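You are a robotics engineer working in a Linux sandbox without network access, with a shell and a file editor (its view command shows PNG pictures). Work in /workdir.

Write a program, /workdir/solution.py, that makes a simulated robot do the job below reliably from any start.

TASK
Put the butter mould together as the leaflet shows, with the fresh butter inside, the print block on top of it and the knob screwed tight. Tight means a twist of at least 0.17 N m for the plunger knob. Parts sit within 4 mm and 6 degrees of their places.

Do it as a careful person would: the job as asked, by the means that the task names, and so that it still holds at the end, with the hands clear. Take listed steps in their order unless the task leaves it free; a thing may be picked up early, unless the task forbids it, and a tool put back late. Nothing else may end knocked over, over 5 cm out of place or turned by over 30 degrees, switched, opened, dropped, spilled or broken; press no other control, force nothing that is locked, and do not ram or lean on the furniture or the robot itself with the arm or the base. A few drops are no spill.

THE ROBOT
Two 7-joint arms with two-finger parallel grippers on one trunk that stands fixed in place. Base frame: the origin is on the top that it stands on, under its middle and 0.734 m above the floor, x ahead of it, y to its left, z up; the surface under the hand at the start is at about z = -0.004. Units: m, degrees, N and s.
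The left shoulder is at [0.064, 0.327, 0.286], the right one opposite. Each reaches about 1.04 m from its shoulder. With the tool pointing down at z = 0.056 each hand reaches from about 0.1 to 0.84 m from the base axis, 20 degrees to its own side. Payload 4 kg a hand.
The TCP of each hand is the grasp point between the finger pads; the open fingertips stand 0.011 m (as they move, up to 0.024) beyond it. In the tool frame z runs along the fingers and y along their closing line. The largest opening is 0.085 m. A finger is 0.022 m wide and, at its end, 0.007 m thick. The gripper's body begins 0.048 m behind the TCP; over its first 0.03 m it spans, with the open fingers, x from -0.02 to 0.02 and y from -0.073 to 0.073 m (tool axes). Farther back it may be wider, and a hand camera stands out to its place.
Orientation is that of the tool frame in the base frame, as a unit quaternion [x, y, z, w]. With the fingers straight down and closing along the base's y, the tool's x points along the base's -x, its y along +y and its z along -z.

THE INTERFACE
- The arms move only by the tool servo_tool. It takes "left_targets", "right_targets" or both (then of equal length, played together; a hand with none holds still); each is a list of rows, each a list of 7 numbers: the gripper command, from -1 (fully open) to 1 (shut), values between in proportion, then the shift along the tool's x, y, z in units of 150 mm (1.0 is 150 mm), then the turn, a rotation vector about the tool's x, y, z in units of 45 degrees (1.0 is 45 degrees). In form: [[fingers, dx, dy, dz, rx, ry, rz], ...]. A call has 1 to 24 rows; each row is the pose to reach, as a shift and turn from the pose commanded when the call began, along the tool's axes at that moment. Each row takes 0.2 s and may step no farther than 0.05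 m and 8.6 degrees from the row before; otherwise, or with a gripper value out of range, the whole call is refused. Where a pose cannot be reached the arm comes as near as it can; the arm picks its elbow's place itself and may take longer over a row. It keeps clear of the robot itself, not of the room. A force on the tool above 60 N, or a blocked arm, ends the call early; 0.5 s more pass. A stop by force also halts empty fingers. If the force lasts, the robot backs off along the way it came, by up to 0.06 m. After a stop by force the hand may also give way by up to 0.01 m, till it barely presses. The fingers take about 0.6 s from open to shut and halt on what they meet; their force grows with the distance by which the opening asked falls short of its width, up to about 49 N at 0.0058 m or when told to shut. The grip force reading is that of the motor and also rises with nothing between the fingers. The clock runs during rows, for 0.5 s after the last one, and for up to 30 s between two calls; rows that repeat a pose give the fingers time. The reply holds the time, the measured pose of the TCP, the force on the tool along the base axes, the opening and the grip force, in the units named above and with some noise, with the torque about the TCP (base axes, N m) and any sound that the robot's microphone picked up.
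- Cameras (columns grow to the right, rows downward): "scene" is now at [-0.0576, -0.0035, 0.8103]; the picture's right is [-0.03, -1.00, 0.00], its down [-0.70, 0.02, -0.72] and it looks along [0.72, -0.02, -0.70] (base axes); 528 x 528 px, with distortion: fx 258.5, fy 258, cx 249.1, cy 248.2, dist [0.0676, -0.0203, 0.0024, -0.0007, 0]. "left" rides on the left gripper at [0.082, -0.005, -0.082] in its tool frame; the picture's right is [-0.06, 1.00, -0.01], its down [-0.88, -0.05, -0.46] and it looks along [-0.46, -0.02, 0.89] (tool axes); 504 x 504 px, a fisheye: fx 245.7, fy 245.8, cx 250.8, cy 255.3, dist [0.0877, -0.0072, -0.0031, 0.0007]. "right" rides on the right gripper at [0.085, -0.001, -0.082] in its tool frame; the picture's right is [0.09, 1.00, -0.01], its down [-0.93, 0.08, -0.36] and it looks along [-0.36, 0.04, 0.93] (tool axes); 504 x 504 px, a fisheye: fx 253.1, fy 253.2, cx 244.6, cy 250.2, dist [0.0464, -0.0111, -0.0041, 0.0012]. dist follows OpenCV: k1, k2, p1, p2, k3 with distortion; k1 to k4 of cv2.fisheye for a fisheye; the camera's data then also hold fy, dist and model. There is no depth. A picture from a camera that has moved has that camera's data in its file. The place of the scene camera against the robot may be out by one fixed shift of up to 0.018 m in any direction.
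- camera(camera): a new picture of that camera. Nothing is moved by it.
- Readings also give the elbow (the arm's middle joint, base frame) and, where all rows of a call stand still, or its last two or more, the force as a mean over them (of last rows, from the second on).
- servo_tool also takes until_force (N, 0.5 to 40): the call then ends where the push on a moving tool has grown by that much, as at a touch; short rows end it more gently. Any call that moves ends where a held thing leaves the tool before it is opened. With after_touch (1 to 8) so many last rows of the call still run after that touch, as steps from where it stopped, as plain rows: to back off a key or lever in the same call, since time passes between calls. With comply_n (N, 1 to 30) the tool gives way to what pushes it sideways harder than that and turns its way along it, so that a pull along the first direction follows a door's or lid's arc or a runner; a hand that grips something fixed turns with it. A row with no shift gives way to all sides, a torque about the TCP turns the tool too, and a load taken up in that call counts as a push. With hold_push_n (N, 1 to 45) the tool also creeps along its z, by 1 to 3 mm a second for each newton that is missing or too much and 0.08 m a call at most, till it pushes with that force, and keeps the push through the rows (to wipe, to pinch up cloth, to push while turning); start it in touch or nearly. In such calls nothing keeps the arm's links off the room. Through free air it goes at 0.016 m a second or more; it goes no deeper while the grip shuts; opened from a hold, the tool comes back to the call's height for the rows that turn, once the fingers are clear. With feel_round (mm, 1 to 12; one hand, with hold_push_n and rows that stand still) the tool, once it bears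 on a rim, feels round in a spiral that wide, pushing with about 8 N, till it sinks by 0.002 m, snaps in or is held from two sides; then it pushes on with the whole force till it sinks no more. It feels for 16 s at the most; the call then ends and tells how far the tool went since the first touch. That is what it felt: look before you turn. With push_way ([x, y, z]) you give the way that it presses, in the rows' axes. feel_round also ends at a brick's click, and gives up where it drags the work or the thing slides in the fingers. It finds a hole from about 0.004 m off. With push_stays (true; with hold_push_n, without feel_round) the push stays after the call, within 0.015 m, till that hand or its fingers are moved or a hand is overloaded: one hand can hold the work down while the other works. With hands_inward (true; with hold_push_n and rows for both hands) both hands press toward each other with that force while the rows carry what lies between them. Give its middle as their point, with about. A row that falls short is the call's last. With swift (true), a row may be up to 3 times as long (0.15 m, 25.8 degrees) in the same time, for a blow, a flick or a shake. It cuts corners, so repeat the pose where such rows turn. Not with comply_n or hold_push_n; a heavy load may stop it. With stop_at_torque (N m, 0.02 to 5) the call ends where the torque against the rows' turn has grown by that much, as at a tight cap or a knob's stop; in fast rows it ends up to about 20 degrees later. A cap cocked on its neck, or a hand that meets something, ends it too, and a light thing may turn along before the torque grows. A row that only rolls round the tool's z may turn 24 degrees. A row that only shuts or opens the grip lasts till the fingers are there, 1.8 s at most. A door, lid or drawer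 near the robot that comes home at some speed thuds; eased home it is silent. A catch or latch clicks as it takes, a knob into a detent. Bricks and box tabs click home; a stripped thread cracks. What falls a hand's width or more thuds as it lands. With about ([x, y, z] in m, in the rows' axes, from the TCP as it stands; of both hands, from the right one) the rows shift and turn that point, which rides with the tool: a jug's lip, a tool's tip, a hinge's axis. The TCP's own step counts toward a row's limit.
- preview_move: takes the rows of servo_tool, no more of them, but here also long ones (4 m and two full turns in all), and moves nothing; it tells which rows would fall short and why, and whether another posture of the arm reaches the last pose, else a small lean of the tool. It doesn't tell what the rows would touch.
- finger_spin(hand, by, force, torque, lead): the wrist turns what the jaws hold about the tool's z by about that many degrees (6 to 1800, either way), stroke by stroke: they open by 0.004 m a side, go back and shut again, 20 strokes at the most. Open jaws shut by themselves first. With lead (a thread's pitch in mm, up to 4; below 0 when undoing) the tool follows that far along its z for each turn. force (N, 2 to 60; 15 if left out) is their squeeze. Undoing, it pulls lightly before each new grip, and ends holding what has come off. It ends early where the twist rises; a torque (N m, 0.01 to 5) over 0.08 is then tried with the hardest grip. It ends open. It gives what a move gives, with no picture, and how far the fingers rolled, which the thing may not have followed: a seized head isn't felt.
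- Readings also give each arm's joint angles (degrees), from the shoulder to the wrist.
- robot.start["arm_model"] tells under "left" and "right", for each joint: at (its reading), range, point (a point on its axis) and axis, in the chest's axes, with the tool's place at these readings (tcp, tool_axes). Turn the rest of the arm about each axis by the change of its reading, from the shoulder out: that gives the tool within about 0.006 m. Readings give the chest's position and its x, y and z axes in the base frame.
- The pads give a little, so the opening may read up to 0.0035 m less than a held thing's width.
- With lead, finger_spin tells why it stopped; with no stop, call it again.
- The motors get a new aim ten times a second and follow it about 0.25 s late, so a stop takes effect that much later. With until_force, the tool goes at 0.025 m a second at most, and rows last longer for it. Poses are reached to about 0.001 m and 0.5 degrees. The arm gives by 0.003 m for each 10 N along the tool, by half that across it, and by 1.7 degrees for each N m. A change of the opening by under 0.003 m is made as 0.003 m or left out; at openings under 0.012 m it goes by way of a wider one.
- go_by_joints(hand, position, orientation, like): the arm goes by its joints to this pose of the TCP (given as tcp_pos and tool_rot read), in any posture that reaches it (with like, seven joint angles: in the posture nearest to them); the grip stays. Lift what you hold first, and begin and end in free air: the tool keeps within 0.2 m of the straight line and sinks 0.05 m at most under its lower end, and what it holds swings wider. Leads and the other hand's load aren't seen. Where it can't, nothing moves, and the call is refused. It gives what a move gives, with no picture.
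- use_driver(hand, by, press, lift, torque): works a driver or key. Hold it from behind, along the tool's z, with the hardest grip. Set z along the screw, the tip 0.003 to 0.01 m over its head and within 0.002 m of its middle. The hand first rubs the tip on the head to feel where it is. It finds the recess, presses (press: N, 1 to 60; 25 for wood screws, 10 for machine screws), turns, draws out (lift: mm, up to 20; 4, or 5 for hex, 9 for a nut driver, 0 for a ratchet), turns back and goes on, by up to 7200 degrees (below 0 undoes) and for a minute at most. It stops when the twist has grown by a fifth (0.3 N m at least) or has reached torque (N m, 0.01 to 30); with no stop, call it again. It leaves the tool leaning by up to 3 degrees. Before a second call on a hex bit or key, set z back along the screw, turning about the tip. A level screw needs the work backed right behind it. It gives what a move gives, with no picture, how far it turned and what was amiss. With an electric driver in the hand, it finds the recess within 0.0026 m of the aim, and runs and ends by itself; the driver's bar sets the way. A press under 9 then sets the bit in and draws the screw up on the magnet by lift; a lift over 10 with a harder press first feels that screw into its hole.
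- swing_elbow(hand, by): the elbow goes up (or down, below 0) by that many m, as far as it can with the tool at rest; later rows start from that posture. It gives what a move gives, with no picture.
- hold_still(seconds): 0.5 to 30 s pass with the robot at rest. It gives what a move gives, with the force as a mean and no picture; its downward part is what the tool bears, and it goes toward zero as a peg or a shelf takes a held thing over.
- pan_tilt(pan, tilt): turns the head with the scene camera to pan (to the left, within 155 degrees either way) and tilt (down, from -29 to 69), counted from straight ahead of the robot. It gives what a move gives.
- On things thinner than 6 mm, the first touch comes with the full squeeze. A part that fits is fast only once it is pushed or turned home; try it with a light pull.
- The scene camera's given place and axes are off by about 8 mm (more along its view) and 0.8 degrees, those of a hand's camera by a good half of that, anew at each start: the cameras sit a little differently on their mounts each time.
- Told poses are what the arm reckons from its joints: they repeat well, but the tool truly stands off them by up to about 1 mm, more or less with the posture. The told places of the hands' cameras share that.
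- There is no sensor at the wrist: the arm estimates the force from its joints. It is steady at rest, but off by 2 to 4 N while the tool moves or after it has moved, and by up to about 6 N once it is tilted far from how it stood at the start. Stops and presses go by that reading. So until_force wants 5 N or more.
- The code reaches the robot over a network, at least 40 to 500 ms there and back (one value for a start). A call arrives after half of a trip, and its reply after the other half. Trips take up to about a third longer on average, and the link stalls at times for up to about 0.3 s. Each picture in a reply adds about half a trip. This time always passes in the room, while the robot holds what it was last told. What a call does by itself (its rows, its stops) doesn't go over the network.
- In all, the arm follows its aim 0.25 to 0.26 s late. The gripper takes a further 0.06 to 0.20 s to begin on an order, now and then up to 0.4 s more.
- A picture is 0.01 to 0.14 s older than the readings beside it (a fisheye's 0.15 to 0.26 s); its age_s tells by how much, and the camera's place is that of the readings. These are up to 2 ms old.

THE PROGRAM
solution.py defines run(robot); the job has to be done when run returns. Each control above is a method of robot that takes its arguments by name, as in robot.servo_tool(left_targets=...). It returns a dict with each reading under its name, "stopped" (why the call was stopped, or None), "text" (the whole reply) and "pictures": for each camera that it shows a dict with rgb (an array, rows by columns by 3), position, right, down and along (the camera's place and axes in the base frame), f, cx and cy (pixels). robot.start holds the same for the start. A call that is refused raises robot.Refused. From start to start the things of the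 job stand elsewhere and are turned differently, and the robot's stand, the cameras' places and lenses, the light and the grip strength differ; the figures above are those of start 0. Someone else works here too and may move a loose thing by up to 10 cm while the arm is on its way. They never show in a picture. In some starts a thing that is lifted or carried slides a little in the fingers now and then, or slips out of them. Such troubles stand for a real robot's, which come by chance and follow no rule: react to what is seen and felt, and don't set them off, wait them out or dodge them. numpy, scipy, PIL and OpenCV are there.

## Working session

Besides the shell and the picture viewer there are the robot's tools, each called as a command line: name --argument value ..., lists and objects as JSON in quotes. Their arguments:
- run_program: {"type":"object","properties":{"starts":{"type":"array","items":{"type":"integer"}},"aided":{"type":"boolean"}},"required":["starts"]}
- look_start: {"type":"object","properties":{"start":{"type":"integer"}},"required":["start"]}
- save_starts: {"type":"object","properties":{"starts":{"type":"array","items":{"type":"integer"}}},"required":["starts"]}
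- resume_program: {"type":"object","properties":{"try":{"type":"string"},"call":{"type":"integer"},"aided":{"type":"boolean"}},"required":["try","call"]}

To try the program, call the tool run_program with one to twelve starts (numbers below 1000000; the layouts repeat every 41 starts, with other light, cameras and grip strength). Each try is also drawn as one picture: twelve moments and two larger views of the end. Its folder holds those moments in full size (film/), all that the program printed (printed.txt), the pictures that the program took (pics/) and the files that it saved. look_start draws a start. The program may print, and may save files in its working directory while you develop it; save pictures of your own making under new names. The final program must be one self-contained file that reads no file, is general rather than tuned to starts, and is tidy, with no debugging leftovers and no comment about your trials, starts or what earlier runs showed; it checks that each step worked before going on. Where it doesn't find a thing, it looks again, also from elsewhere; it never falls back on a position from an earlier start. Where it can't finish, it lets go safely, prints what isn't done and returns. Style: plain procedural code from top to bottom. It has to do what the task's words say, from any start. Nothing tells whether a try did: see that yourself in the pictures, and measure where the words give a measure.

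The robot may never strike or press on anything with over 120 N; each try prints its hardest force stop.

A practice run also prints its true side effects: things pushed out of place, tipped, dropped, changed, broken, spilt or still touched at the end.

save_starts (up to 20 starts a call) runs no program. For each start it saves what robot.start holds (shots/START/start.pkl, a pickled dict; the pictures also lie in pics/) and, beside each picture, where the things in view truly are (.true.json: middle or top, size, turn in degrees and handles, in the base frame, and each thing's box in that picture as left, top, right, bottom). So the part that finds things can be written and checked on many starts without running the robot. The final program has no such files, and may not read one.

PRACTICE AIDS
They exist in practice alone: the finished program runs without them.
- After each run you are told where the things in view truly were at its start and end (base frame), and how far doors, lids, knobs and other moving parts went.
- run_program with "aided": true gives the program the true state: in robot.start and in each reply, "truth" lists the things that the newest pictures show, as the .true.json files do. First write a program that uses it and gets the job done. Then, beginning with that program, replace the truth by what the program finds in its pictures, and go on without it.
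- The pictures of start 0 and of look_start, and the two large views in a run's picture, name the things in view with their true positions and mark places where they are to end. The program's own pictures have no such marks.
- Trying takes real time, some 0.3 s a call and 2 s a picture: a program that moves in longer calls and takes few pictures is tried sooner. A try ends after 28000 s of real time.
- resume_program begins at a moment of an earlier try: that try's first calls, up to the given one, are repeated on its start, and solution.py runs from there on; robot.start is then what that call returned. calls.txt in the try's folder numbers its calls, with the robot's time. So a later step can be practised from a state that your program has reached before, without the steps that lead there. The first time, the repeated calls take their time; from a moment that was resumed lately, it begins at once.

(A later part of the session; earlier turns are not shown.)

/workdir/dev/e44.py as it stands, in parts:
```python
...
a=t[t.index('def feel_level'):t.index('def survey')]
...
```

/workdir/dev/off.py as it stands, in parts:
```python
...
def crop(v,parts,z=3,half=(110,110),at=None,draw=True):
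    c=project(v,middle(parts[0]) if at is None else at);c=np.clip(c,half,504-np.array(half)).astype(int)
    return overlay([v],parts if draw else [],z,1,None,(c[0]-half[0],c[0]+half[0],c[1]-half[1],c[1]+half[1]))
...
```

run_program --starts '[211,3517,9042,15873,40219,128456,250007,476311,633090,901234]'

```text
start 211: the program ran to its end; ended at 1217 s after 544 calls; force stops 0; side effects: none; picture: runs/055_start211/film.png
truly, at the start (base frame, m): mould base middle [0.449, 0.039, 0.02], turned 41.0 degrees; long mould side middle [0.232, -0.1, 0.037], turned 41.0 degrees; short mould end middle [0.347, -0.131, 0.032], turned 41.0 degrees; yoke middle [0.35, -0.284, 0.02], turned -10.0 degrees; long mould side middle [0.616, 0.234, 0.037], turned 41.0 degrees; short mould end middle [0.631, 0.116, 0.032], turned -141.0 degrees; yoke middle [0.804, 0.141, 0.02], turned 119.0 degrees; block of fresh butter middle [0.669, -0.034, 0.025], turned -164.0 degrees; print block middle [0.485, -0.179, 0.025], turned -8.0 degrees; plunger knob middle [0.611, 0.176, 0.024], turned -74.0 degrees; butter mould leaflet middle [0.267, 0.218, 0.128], turned 38.0 degrees; black work board middle [0.486, -0.004, 0.006], turned 41.0 degrees
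truly, at the end (base frame, m): mould base middle [0.451, 0.038, 0.02], turned 41.0 degrees; long mould side middle [0.471, 0.014, 0.054], turned 41.0 degrees; short mould end middle [0.411, 0.003, 0.06], turned -139.0 degrees; yoke middle [0.397, -0.009, 0.079], turned 41.0 degrees; long mould side middle [0.43, 0.061, 0.054], turned -139.0 degrees; short mould end middle [0.49, 0.071, 0.06], turned -139.0 degrees; yoke middle [0.504, 0.084, 0.079], turned 41.0 degrees; print block middle [0.45, 0.037, 0.091], turned 41.0 degrees; plunger knob middle [0.45, 0.037, 0.116], turned 60.0 degrees; butter mould leaflet middle [0.267, 0.218, 0.128], turned 38.0 degrees
Setback: the butter slipped out of the fingers.
Setback: the print block is not where it was.
The mould is together and the knob is tight.

start 3517: the program ran to its end; ended at 1038 s after 487 calls; force stops 0; side effects: none; picture: runs/055_start3517/film.png
truly, at the start (base frame, m): mould base middle [0.421, 0.012, 0.017], turned 50.0 degrees; long mould side middle [0.224, -0.164, 0.034], turned 50.0 degrees; short mould end middle [0.346, -0.177, 0.028], turned 50.0 degrees; yoke middle [0.322, -0.302, 0.017], turned -180.0 degrees; long mould side middle [0.558, 0.238, 0.034], turned 50.0 degrees; short mould end middle [0.593, 0.121, 0.028], turned -130.0 degrees; yoke middle [0.718, 0.139, 0.017], turned 132.0 degrees; block of fresh butter middle [0.624, -0.07, 0.022], turned 95.0 degrees; print block middle [0.44, -0.272, 0.022], turned -148.0 degrees; plunger knob middle [0.636, 0.08, 0.02], turned 43.0 degrees; butter mould leaflet middle [0.223, 0.192, 0.123], turned 49.0 degrees; black work board middle [0.466, -0.025, 0.002], turned 50.0 degrees
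truly, at the end (base frame, m): mould base middle [0.422, 0.012, 0.017], turned 50.0 degrees; long mould side middle [0.398, 0.033, 0.052], turned -130.0 degrees; short mould end middle [0.388, -0.03, 0.058], turned 50.0 degrees; yoke middle [0.376, -0.044, 0.077], turned -130.0 degrees; long mould side middle [0.447, -0.009, 0.052], turned 50.0 degrees; short mould end middle [0.457, 0.053, 0.058], turned -130.0 degrees; yoke middle [0.469, 0.067, 0.077], turned 50.0 degrees; print block middle [0.422, 0.011, 0.089], turned -129.0 degrees; plunger knob middle [0.422, 0.011, 0.115], turned 53.0 degrees
Setback: the yoke slipped out of the fingers.
The mould is together and the knob is tight.

start 9042: the program ran to its end; ended at 960 s after 478 calls; force stops 0; side effects: none; picture: runs/055_start9042/film.png
truly, at the start (base frame, m): mould base middle [0.422, 0.038, 0.021], turned 51.0 degrees; long mould side middle [0.231, -0.137, 0.038], turned 51.0 degrees; short mould end middle [0.35, -0.148, 0.033], turned 51.0 degrees; yoke middle [0.349, -0.252, 0.021], turned 110.0 degrees; long mould side middle [0.554, 0.261, 0.038], turned 51.0 degrees; short mould end middle [0.574, 0.137, 0.033], turned -134.0 degrees; yoke middle [0.752, 0.178, 0.021], turned -137.0 degrees; block of fresh butter middle [0.474, -0.149, 0.026], turned 75.0 degrees; print block middle [0.591, -0.075, 0.026], turned -13.0 degrees; plunger knob middle [0.653, 0.124, 0.025], turned -42.0 degrees; butter mould leaflet middle [0.24, 0.217, 0.128], turned 48.0 degrees; black work board middle [0.466, 0.003, 0.007], turned 51.0 degrees
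truly, at the end (base frame, m): mould base middle [0.423, 0.038, 0.021], turned 51.0 degrees; long mould side middle [0.447, 0.018, 0.055], turned 51.0 degrees; short mould end middle [0.39, -0.003, 0.061], turned 50.0 degrees; yoke middle [0.378, -0.017, 0.08], turned 51.0 degrees; long mould side middle [0.399, 0.058, 0.055], turned -129.0 degrees; short mould end middle [0.457, 0.079, 0.061], turned -130.0 degrees; yoke middle [0.469, 0.093, 0.08], turned -129.0 degrees; print block middle [0.424, 0.038, 0.092], turned 49.0 degrees; plunger knob middle [0.424, 0.038, 0.118], turned -125.0 degrees; butter mould leaflet middle [0.24, 0.217, 0.128], turned 48.0 degrees
Setback: the knob slipped out of the fingers.
The mould is together and the knob is tight.

start 15873: the program ran to its end; ended at 842 s after 428 calls; force stops 0; side effects: none; picture: runs/055_start15873/film.png
truly, at the start (base frame, m): mould base middle [0.449, 0.039, 0.02], turned 41.0 degrees; long mould side middle [0.232, -0.1, 0.037], turned 41.0 degrees; short mould end middle [0.347, -0.131, 0.032], turned 41.0 degrees; yoke middle [0.35, -0.284, 0.02], turned -10.0 degrees; long mould side middle [0.616, 0.234, 0.037], turned 41.0 degrees; short mould end middle [0.631, 0.116, 0.032], turned -141.0 degrees; yoke middle [0.804, 0.141, 0.02], turned 119.0 degrees; block of fresh butter middle [0.669, -0.034, 0.025], turned -164.0 degrees; print block middle [0.485, -0.179, 0.025], turned -8.0 degrees; plunger knob middle [0.611, 0.176, 0.024], turned -74.0 degrees; butter mould leaflet middle [0.267, 0.218, 0.128], turned 38.0 degrees; black work board middle [0.486, -0.004, 0.006], turned 41.0 degrees
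truly, at the end (base frame, m): mould base middle [0.45, 0.038, 0.02], turned 41.0 degrees; long mould side middle [0.471, 0.014, 0.054], turned 41.0 degrees; short mould end middle [0.411, 0.004, 0.06], turned -140.0 degrees; yoke middle [0.397, -0.008, 0.079], turned 41.0 degrees; long mould side middle [0.431, 0.062, 0.054], turned -139.0 degrees; short mould end middle [0.49, 0.072, 0.06], turned -140.0 degrees; yoke middle [0.504, 0.084, 0.079], turned 41.0 degrees; print block middle [0.451, 0.038, 0.091], turned 39.0 degrees; plunger knob middle [0.451, 0.038, 0.116], turned 57.0 degrees; butter mould leaflet middle [0.267, 0.218, 0.128], turned 38.0 degrees
The mould is together and the knob is tight.

start 40219: the program ran to its end; ended at 1030 s after 466 calls; force stops 0; side effects: none; picture: runs/055_start40219/film.png
truly, at the start (base frame, m): mould base middle [0.419, 0.01, 0.023], turned 45.0 degrees; long mould side middle [0.207, -0.148, 0.04], turned 45.0 degrees; short mould end middle [0.326, -0.172, 0.034], turned 45.0 degrees; yoke middle [0.252, -0.253, 0.023], turned -66.0 degrees; long mould side middle [0.576, 0.222, 0.04], turned 45.0 degrees; short mould end middle [0.6, 0.102, 0.034], turned -135.0 degrees; yoke middle [0.747, 0.121, 0.023], turned 127.0 degrees; block of fresh butter middle [0.454, -0.172, 0.028], turned 79.0 degrees; print block middle [0.58, -0.093, 0.028], turned 37.0 degrees; plunger knob middle [0.622, 0.125, 0.026], turned 136.0 degrees; butter mould leaflet middle [0.264, 0.212, 0.129], turned 46.0 degrees; black work board middle [0.46, -0.032, 0.008], turned 45.0 degrees
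truly, at the end (base frame, m): mould base middle [0.421, 0.009, 0.023], turned 45.0 degrees; long mould side middle [0.398, 0.031, 0.058], turned -135.0 degrees; short mould end middle [0.382, -0.03, 0.063], turned 45.0 degrees; yoke middle [0.368, -0.043, 0.083], turned 45.0 degrees; long mould side middle [0.443, -0.015, 0.058], turned 45.0 degrees; short mould end middle [0.458, 0.046, 0.063], turned -135.0 degrees; yoke middle [0.472, 0.06, 0.083], turned 45.0 degrees; print block middle [0.42, 0.007, 0.095], turned 45.0 degrees; plunger knob middle [0.42, 0.007, 0.121], turned -103.0 degrees; butter mould leaflet middle [0.264, 0.212, 0.129], turned 46.0 degrees
Setback: the end slipped out of the fingers.
The mould is together and the knob is tight.

start 128456: the program ran to its end; ended at 942 s after 457 calls; force stops 0; side effects: none; picture: runs/055_start128456/film.png
truly, at the start (base frame, m): mould base middle [0.425, 0.04, 0.026], turned 45.0 degrees; long mould side middle [0.214, -0.115, 0.043], turned 45.0 degrees; short mould end middle [0.333, -0.139, 0.037], turned 45.0 degrees; yoke middle [0.177, -0.05, 0.021], turned 49.0 degrees; long mould side middle [0.582, 0.25, 0.043], turned 45.0 degrees; short mould end middle [0.606, 0.131, 0.037], turned -135.0 degrees; yoke middle [0.78, 0.216, 0.026], turned -118.0 degrees; block of fresh butter middle [0.363, -0.27, 0.031], turned 59.0 degrees; print block middle [0.559, -0.12, 0.031], turned 33.0 degrees; plunger knob middle [0.593, 0.21, 0.029], turned 42.0 degrees; butter mould leaflet middle [0.307, 0.255, 0.133], turned 47.0 degrees; black work board middle [0.466, -0.001, 0.011], turned 45.0 degrees
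truly, at the end (base frame, m): mould base middle [0.427, 0.039, 0.026], turned 45.0 degrees; long mould side middle [0.449, 0.016, 0.06], turned 44.0 degrees; short mould end middle [0.389, 0.002, 0.066], turned -136.0 degrees; yoke middle [0.375, -0.011, 0.085], turned 44.0 degrees; long mould side middle [0.405, 0.062, 0.06], turned -136.0 degrees; short mould end middle [0.465, 0.076, 0.066], turned -136.0 degrees; yoke middle [0.478, 0.09, 0.085], turned -136.0 degrees; print block middle [0.426, 0.039, 0.098], turned 44.0 degrees; plunger knob middle [0.426, 0.039, 0.123], turned -159.0 degrees; butter mould leaflet middle [0.307, 0.255, 0.133], turned 47.0 degrees
Setback: the butter is not where it was.
The mould is together and the knob is tight.

start 250007: the program ran to its end; ended at 1097 s after 440 calls; force stops 0; side effects: none; picture: runs/055_start250007/film.png
truly, at the start (base frame, m): mould base middle [0.448, 0.034, 0.019], turned 43.0 degrees; long mould side middle [0.222, -0.12, 0.037], turned 43.0 degrees; short mould end middle [0.345, -0.15, 0.031], turned 43.0 degrees; yoke middle [0.329, -0.279, 0.019], turned -74.0 degrees; long mould side middle [0.619, 0.246, 0.037], turned 43.0 degrees; short mould end middle [0.623, 0.112, 0.031], turned -140.0 degrees; yoke middle [0.748, 0.099, 0.019], turned -16.0 degrees; block of fresh butter middle [0.455, -0.209, 0.024], turned 16.0 degrees; print block middle [0.613, -0.043, 0.024], turned 2.0 degrees; plunger knob middle [0.662, 0.143, 0.023], turned -18.0 degrees; butter mould leaflet middle [0.28, 0.235, 0.125], turned 48.0 degrees; black work board middle [0.488, -0.01, 0.004], turned 43.0 degrees
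truly, at the end (base frame, m): mould base middle [0.45, 0.033, 0.019], turned 43.0 degrees; long mould side middle [0.471, 0.008, 0.055], turned 42.0 degrees; short mould end middle [0.409, -0.004, 0.061], turned -138.0 degrees; yoke middle [0.394, -0.017, 0.081], turned 42.0 degrees; long mould side middle [0.428, 0.058, 0.055], turned -138.0 degrees; short mould end middle [0.491, 0.07, 0.061], turned -139.0 degrees; yoke middle [0.505, 0.084, 0.081], turned 42.0 degrees; print block middle [0.45, 0.033, 0.094], turned 43.0 degrees; plunger knob middle [0.45, 0.033, 0.121], turned -147.0 degrees; butter mould leaflet middle [0.28, 0.235, 0.125], turned 48.0 degrees
The mould is together and the knob is tight.

start 476311: the program ran to its end; ended at 876 s after 419 calls; force stops 0; side effects: none; picture: runs/055_start476311/film.png
truly, at the start (base frame, m): mould base middle [0.488, -0.035, 0.025], turned 85.0 degrees; long mould side middle [0.428, -0.296, 0.043], turned 85.0 degrees; short mould end middle [0.536, -0.236, 0.037], turned 85.0 degrees; yoke middle [0.59, -0.372, 0.025], turned -49.0 degrees; long mould side middle [0.47, 0.233, 0.043], turned 85.0 degrees; short mould end middle [0.557, 0.178, 0.037], turned -85.0 degrees; yoke middle [0.692, 0.26, 0.025], turned -53.0 degrees; block of fresh butter middle [0.637, -0.252, 0.03], turned 82.0 degrees; print block middle [0.632, 0.004, 0.03], turned -90.0 degrees; plunger knob middle [0.62, 0.185, 0.029], turned -101.0 degrees; black work board middle [0.547, -0.039, 0.011], turned 85.0 degrees; butter mould leaflet middle [0.242, 0.064, 0.132], turned 81.0 degrees
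truly, at the end (base frame, m): mould base middle [0.489, -0.035, 0.025], turned 85.0 degrees; long mould side middle [0.521, -0.039, 0.061], turned 85.0 degrees; short mould end middle [0.484, -0.09, 0.067], turned 85.0 degrees; yoke middle [0.483, -0.109, 0.086], turned -94.0 degrees; long mould side middle [0.456, -0.033, 0.061], turned -95.0 degrees; short mould end middle [0.493, 0.019, 0.067], turned -95.0 degrees; yoke middle [0.495, 0.037, 0.086], turned -94.0 degrees; print block middle [0.489, -0.037, 0.099], turned -95.0 degrees; plunger knob middle [0.489, -0.037, 0.125], turned -113.0 degrees
The mould is together and the knob is tight.

start 633090: the program ran to its end; ended at 821 s after 422 calls; force stops 0; side effects: none; picture: runs/055_start633090/film.png
truly, at the start (base frame, m): mould base middle [0.422, 0.048, 0.024], turned 42.0 degrees; long mould side middle [0.198, -0.098, 0.042], turned 42.0 degrees; short mould end middle [0.318, -0.129, 0.036], turned 42.0 degrees; yoke middle [0.464, -0.191, 0.024], turned 140.0 degrees; long mould side middle [0.594, 0.253, 0.042], turned 42.0 degrees; short mould end middle [0.612, 0.155, 0.036], turned 51.0 degrees; yoke middle [0.702, 0.138, 0.024], turned -135.0 degrees; block of fresh butter middle [0.587, -0.102, 0.029], turned 49.0 degrees; print block middle [0.572, -0.027, 0.029], turned -141.0 degrees; plunger knob middle [0.706, 0.051, 0.027], turned 170.0 degrees; butter mould leaflet middle [0.259, 0.224, 0.13], turned 40.0 degrees; black work board middle [0.461, 0.004, 0.009], turned 42.0 degrees
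truly, at the end (base frame, m): mould base middle [0.423, 0.048, 0.024], turned 42.0 degrees; long mould side middle [0.444, 0.023, 0.059], turned 41.0 degrees; short mould end middle [0.382, 0.012, 0.065], turned -139.0 degrees; yoke middle [0.368, 0.0, 0.085], turned -139.0 degrees; long mould side middle [0.402, 0.073, 0.059], turned -139.0 degrees; short mould end middle [0.464, 0.084, 0.065], turned 40.0 degrees; yoke middle [0.478, 0.097, 0.085], turned -139.0 degrees; print block middle [0.423, 0.048, 0.097], turned -139.0 degrees; plunger knob middle [0.423, 0.048, 0.123], turned 146.0 degrees; butter mould leaflet middle [0.259, 0.224, 0.13], turned 40.0 degrees
The mould is together and the knob is tight.

start 901234: the program ran to its end; ended at 1027 s after 465 calls; force stops 0; side effects: none; picture: runs/055_start901234/film.png
truly, at the start (base frame, m): mould base middle [0.437, 0.035, 0.022], turned 43.0 degrees; long mould side middle [0.22, -0.117, 0.04], turned 43.0 degrees; short mould end middle [0.339, -0.144, 0.034], turned 43.0 degrees; yoke middle [0.382, -0.283, 0.022], turned -54.0 degrees; long mould side middle [0.602, 0.243, 0.04], turned 43.0 degrees; short mould end middle [0.622, 0.122, 0.034], turned -138.0 degrees; yoke middle [0.707, 0.267, 0.022], turned -49.0 degrees; block of fresh butter middle [0.293, -0.213, 0.027], turned -151.0 degrees; print block middle [0.632, -0.039, 0.027], turned 20.0 degrees; plunger knob middle [0.754, 0.054, 0.026], turned 100.0 degrees; butter mould leaflet middle [0.285, 0.226, 0.129], turned 45.0 degrees; black work board middle [0.477, -0.008, 0.008], turned 43.0 degrees
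truly, at the end (base frame, m): mould base middle [0.439, 0.034, 0.022], turned 43.0 degrees; long mould side middle [0.46, 0.01, 0.057], turned 43.0 degrees; short mould end middle [0.399, -0.003, 0.063], turned -138.0 degrees; yoke middle [0.386, -0.016, 0.083], turned 43.0 degrees; long mould side middle [0.417, 0.058, 0.057], turned -137.0 degrees; short mould end middle [0.478, 0.071, 0.063], turned -138.0 degrees; yoke middle [0.492, 0.084, 0.083], turned -137.0 degrees; print block middle [0.438, 0.034, 0.095], turned 43.0 degrees; plunger knob middle [0.438, 0.034, 0.121], turned -115.0 degrees; butter mould leaflet middle [0.285, 0.226, 0.129], turned 45.0 degrees
Setback: the side slipped out of the fingers.
The mould is together and the knob is tight.
```

View /workdir/runs/055_start211/film.png

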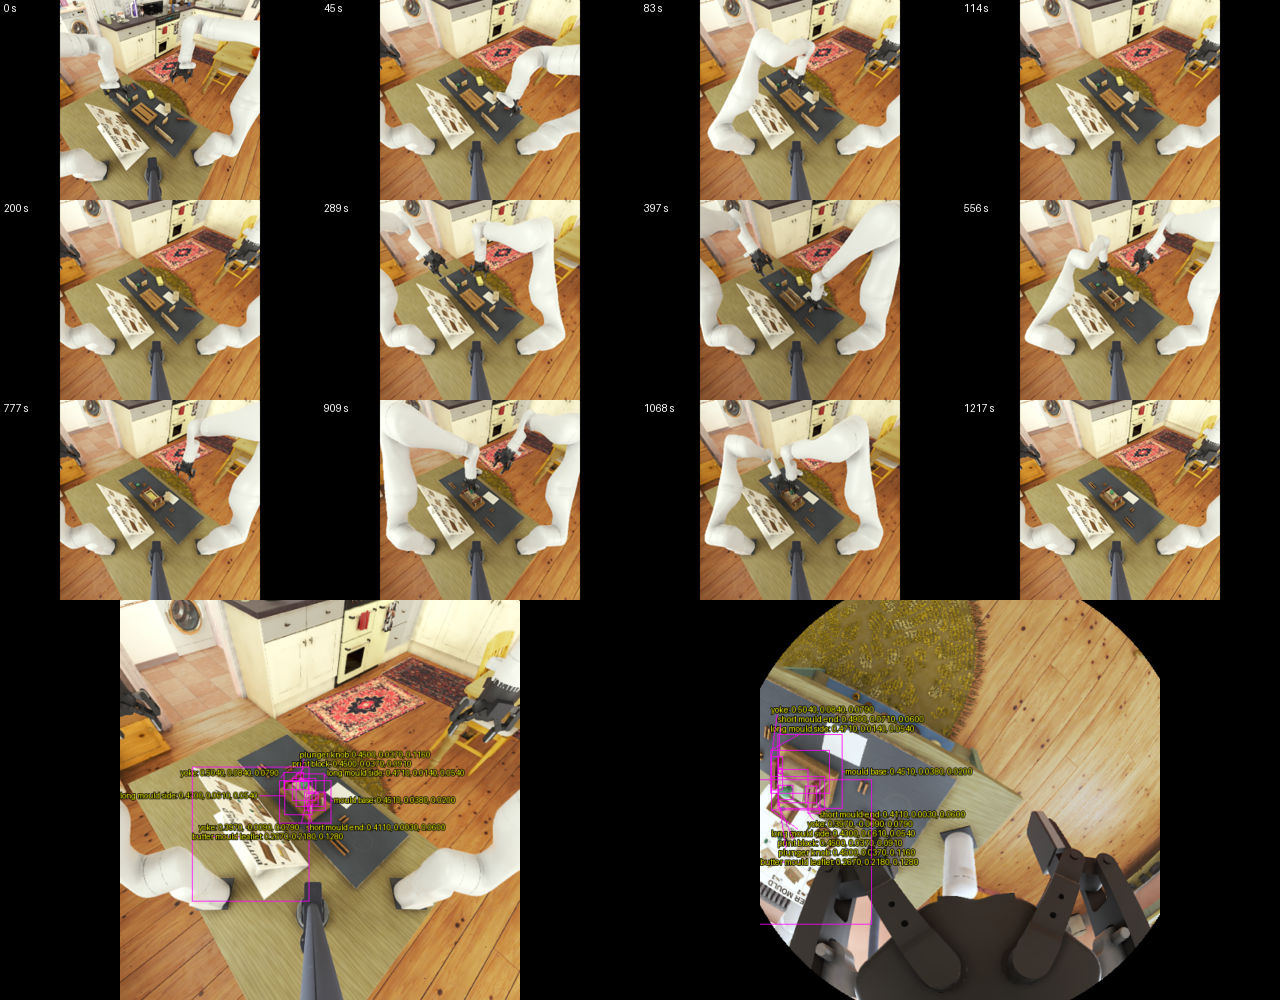

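```bash
cd /workdir && ls runs/055_start211 runs/055_start211/film; ls runs/055_start211/pics | wc -l; tail -30 runs/055_start211/calls.txt | cut -c1-260
```

```text
runs/055_start211:
calls.txt
film
film.png
pics
printed.txt
solution.py

runs/055_start211/film:
00_0s.png
01_45s.png
02_83s.png
03_114s.png
04_200s.png
05_289s.png
06_397s.png
07_556s.png
08_777s.png
09_909s.png
10_1068s.png
11_1217s.png
284
515 1116.6 s camera
516 1122.3 s servo_tool
517 1131.6 s finger_spin
518 1137.1 s servo_tool
519 1154.6 s finger_spin
520 1159.7 s servo_tool
521 1171.8 s finger_spin
522 1172.9 s servo_tool
523 1174.5 s servo_tool
524 1175.8 s servo_tool
525 1177.3 s servo_tool
526 1178.8 s servo_tool
527 1180.5 s servo_tool
528 1182.2 s go_by_joints
529 1183.3 s hold_still
530 1183.5 s camera
531 1183.8 s camera
532 1187.4 s go_by_joints
533 1188.3 s servo_tool
534 1194.0 s go_by_joints
535 1195.2 s hold_still
536 1195.4 s camera
537 1201.4 s go_by_joints
538 1202.6 s hold_still
539 1202.8 s camera
540 1209.8 s go_by_joints
541 1211.0 s hold_still
542 1211.2 s camera
543 1213.4 s servo_tool
544 1217.4 s go_by_joints
```

```bash
cd /workdir && mkdir -p view && cat > dev/t58.py <<'EOF'
import numpy as np
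E = {
211: "0.451 0.038 0.02 41|s 0.471 0.014 0.054 41|e 0.411 0.003 0.06 -139|y 0.397 -0.009 0.079 41|s 0.43 0.061 0.054 -139|e 0.49 0.071 0.06 -139|y 0.504 0.084 0.079 41|p 0.45 0.037 0.091 41|k 0.45 0.037 0.116 41",
3517: "0.422 0.012 0.017 50|s 0.398 0.033 0.052 -130|e 0.388 -0.03 0.058 50|y 0.376 -0.044 0.077 -130|s 0.447 -0.009 0.052 50|e 0.457 0.053 0.058 -130|y 0.469 0.067 0.077 50|p 0.422 0.011 0.089 -129|k 0.422 0.011 0.115 50",
9042: "0.423 0.038 0.021 51|s 0.447 0.018 0.055 51|e 0.39 -0.003 0.061 50|y 0.378 -0.017 0.08 51|s 0.399 0.058 0.055 -129|e 0.457 0.079 0.061 -130|y 0.469 0.093 0.08 -129|p 0.424 0.038 0.092 49|k 0.424 0.038 0.118 51",
15873: "0.45 0.038 0.02 41|s 0.471 0.014 0.054 41|e 0.411 0.004 0.06 -140|y 0.397 -0.008 0.079 41|s 0.431 0.062 0.054 -139|e 0.49 0.072 0.06 -140|y 0.504 0.084 0.079 41|p 0.451 0.038 0.091 39|k 0.451 0.038 0.116 41",
40219: "0.421 0.009 0.023 45|s 0.398 0.031 0.058 -135|e 0.382 -0.03 0.063 45|y 0.368 -0.043 0.083 45|s 0.443 -0.015 0.058 45|e 0.458 0.046 0.063 -135|y 0.472 0.06 0.083 45|p 0.42 0.007 0.095 45|k 0.42 0.007 0.121 45",
128456: "0.427 0.039 0.026 45|s 0.449 0.016 0.06 44|e 0.389 0.002 0.066 -136|y 0.375 -0.011 0.085 44|s 0.405 0.062 0.06 -136|e 0.465 0.076 0.066 -136|y 0.478 0.09 0.085 -136|p 0.426 0.039 0.098 44|k 0.426 0.039 0.123 45",
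250007: "0.45 0.033 0.019 43|s 0.471 0.008 0.055 42|e 0.409 -0.004 0.061 -138|y 0.394 -0.017 0.081 42|s 0.428 0.058 0.055 -138|e 0.491 0.07 0.061 -139|y 0.505 0.084 0.081 42|p 0.45 0.033 0.094 43|k 0.45 0.033 0.121 43",
476311: "0.489 -0.035 0.025 85|s 0.521 -0.039 0.061 85|e 0.484 -0.09 0.067 85|y 0.483 -0.109 0.086 -94|s 0.456 -0.033 0.061 -95|e 0.493 0.019 0.067 -95|y 0.495 0.037 0.086 -94|p 0.489 -0.037 0.099 -95|k 0.489 -0.037 0.125 85",
633090: "0.423 0.048 0.024 42|s 0.444 0.023 0.059 41|e 0.382 0.012 0.065 -139|y 0.368 0.0 0.085 -139|s 0.402 0.073 0.059 -139|e 0.464 0.084 0.065 40|y 0.478 0.097 0.085 -139|p 0.423 0.048 0.097 -139|k 0.423 0.048 0.123 42",
901234: "0.439 0.034 0.022 43|s 0.46 0.01 0.057 43|e 0.399 -0.003 0.063 -138|y 0.386 -0.016 0.083 43|s 0.417 0.058 0.057 -137|e 0.478 0.071 0.063 -138|y 0.492 0.084 0.083 -137|p 0.438 0.034 0.095 43|k 0.438 0.034 0.121 43",
}
NOM = dict(s=(0,33,51-15), e=(55,0,57-15), y=(75,0,76-15), p=(0,0,90-15), k=(0,0,116.5-15))
for s, t in E.items():
    rows = t.split("|"); b = np.array(rows[0].split(), float); a = np.radians(b[3])
    R = np.array([[np.cos(a), np.sin(a), 0], [-np.sin(a), np.cos(a), 0], [0, 0, 1]])
    P, N, A = [], [], []
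    for r in rows[1:]:
        k, *v = r.split(); v = np.array(v, float); p = R @ (v[:3] - b[:3]) * 1000
        P.append(p); N.append(np.array(NOM[k]) * np.where(p < 0, -1, 1)); A.append((v[3] - b[3] + 90) % 180 - 90)
    P, N = np.array(P), np.array(N); sc = (P * N).sum() / (N * N).sum()
    print(s, "scale %.3f worst off %.1f mm, worst turn %d deg, knob over block %.0f (seated %.1f)" % (sc, np.linalg.norm(P - sc * N, axis=1).max(), np.abs(A).max(), P[-1, 2] - P[-2, 2], 26.5 * sc))
EOF
python3 dev/t58.py
cat > dev/t59.py <<'EOF'
import sys, glob, json, os, numpy as np
from PIL import Image, ImageDraw
tiles = []
for d in sorted(glob.glob(sys.argv[1])):
    pics = sorted(glob.glob(d + "/pics/*.png"), key=lambda p: int(os.path.basename(p).split("_")[0]))
    im = Image.open(pics[-2]).convert("RGB").crop((72, 72, 432, 432))
    ImageDraw.Draw(im).text((4, 4), d.split("start")[1], fill=(255, 255, 0))
    tiles.append(im)
W = Image.new("RGB", (360 * 4, 360 * ((len(tiles) + 3) // 4)))
for i, t in enumerate(tiles): W.paste(t, (360 * (i % 4), 360 * (i // 4)))
W.save("/workdir/view/m.png")
EOF
python3 dev/t59.py 'runs/055_*'
```

```text
211 scale 0.950 worst off 1.5 mm, worst turn 0 deg, knob over block 25 (seated 25.2)
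3517 scale 0.971 worst off 1.3 mm, worst turn 1 deg, knob over block 26 (seated 25.7)
9042 scale 0.955 worst off 1.4 mm, worst turn 2 deg, knob over block 26 (seated 25.3)
15873 scale 0.949 worst off 1.6 mm, worst turn 2 deg, knob over block 25 (seated 25.1)
40219 scale 0.971 worst off 2.4 mm, worst turn 0 deg, knob over block 26 (seated 25.7)
128456 scale 0.960 worst off 1.5 mm, worst turn 1 deg, knob over block 25 (seated 25.4)
250007 scale 1.004 worst off 1.8 mm, worst turn 2 deg, knob over block 27 (seated 26.6)
476311 scale 0.989 worst off 2.1 mm, worst turn 1 deg, knob over block 26 (seated 26.2)
633090 scale 0.982 worst off 1.7 mm, worst turn 2 deg, knob over block 26 (seated 26.0)
901234 scale 0.979 worst off 1.5 mm, worst turn 1 deg, knob over block 26 (seated 25.9)
```

View /workdir/view/m.png

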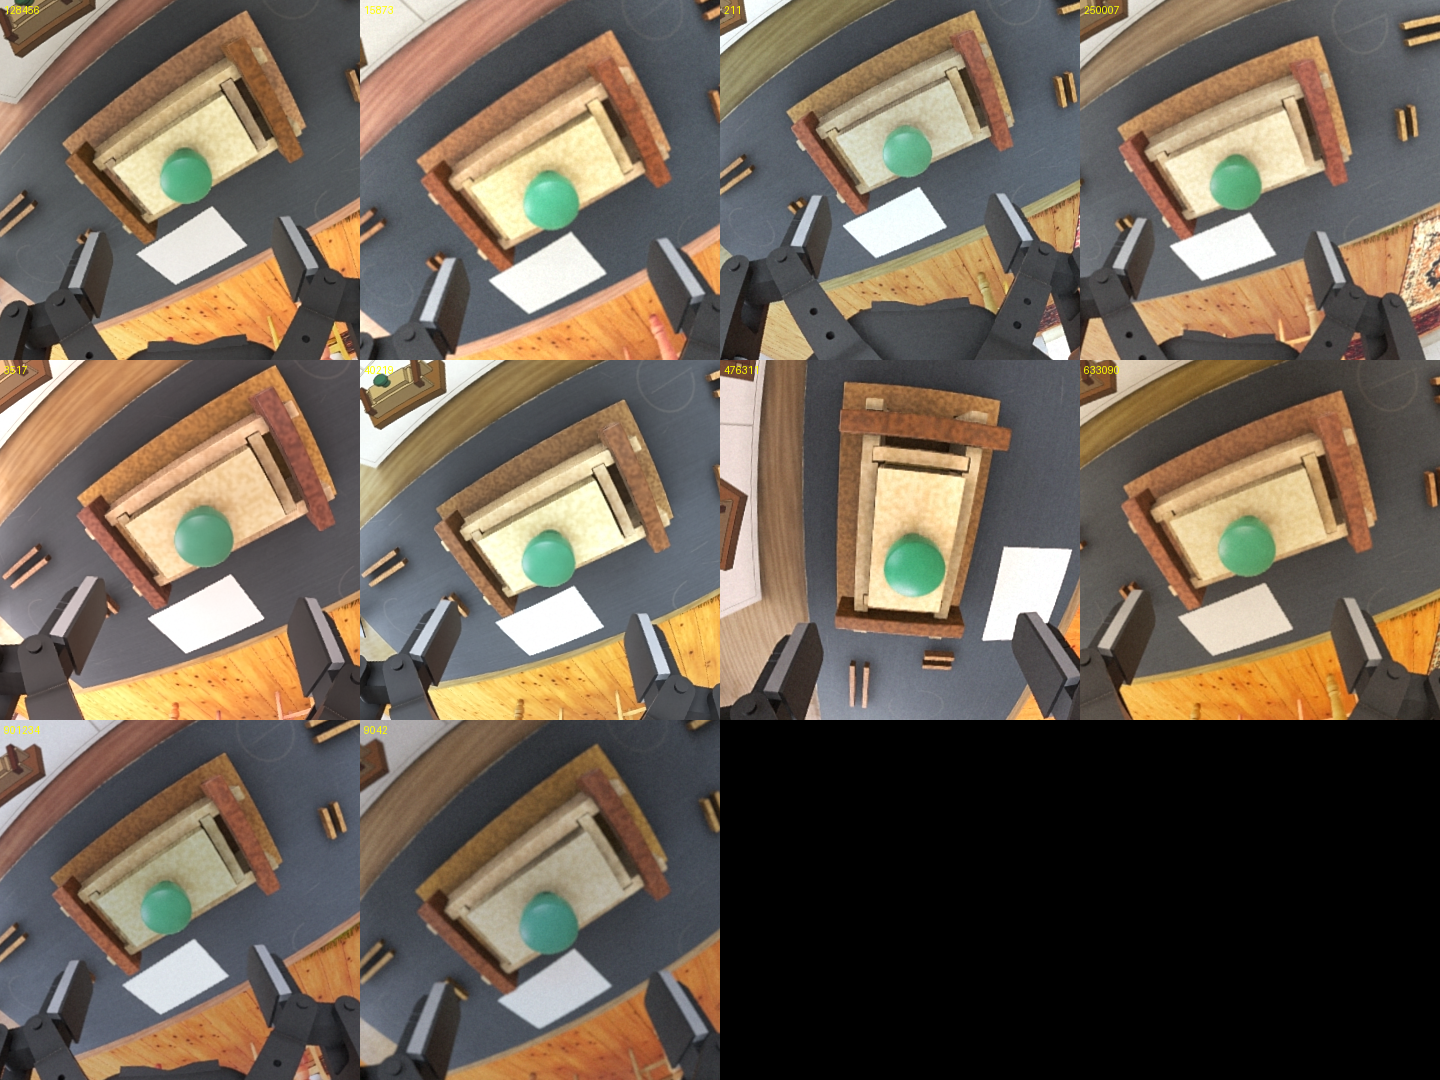

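```bash
cd /workdir && cp solution.py dev/final_v2.py && python3 - <<'EOF'
import random
random.seed(7)
done={s%41 for s in (211, 3517, 9042, 15873, 40219, 128456, 250007, 476311, 633090, 901234)}
rest=[l for l in range(41) if l not in done]; random.shuffle(rest)
S=[41*random.randrange(10,24000)+l for l in rest]
print(S[:11]); print(S[11:22]); print(S[22:])
EOF
python3 - <<'EOF'
import ast,re
src=open('/workdir/solution.py').read(); t=ast.parse(src)
names=[n.name for n in t.body if isinstance(n,ast.FunctionDef)]
for n in t.body:
    if isinstance(n,ast.Assign):
        for tg in n.targets:
            names+=[x.id for x in ast.walk(tg) if isinstance(x,ast.Name)]
    if isinstance(n,(ast.Import,ast.ImportFrom)): names+=[a.asname or a.name for a in n.names]
print("unused top-level:",[n for n in names if len(re.findall(r'\b'+n+r'\b',src))<2])
for f in [n for n in ast.walk(t) if isinstance(n,ast.FunctionDef)]:
    st={x.id for x in ast.walk(f) if isinstance(x,ast.Name) and isinstance(x.ctx,ast.Store)}|{a.arg for a in f.args.args}
    ld={x.id for x in ast.walk(f) if isinstance(x,ast.Name) and isinstance(x.ctx,ast.Load)}
    if st-ld-{'_'}: print(f.name, st-ld-{'_'})
EOF
grep -n "#" solution.py | grep -v -- "-----"
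```

```text
[67030, 297426, 63001, 748265, 179330, 389466, 563514, 194204, 726807, 158648, 767408]
[414858, 753117, 916668, 243239, 138844, 781780, 767842, 858753, 252827, 500726, 131306]
[736294, 957108, 84770, 758625, 80484, 832053, 277095, 667321, 914543, 714779]
unused top-level: ['run']
70:# A part's origin is under its middle as it stands; x is its length and y its thickness.
115:# The blocks of a part that the jaws may take.
238:# Ranges of brightness, redness and yellowness against the black board, as logarithms.
391:    if lean(ray / norm(ray)) > 45:  # seen from low down, a top may glare as white as paper
515:# The turns about its core under which a part looks much the same.
1235:# The leaflet's steps: the kind of part, and its x, y, z (mm) and yaw on the base.
1239:# In mm: how far above its seat a part begins to go in, and how far above it the fingers may let go.
1242:# From attempt to attempt: a part's shift on the base in mm, or the knob's tip in degrees.
1306:# In mm: how far the fingertips go over a part.
```

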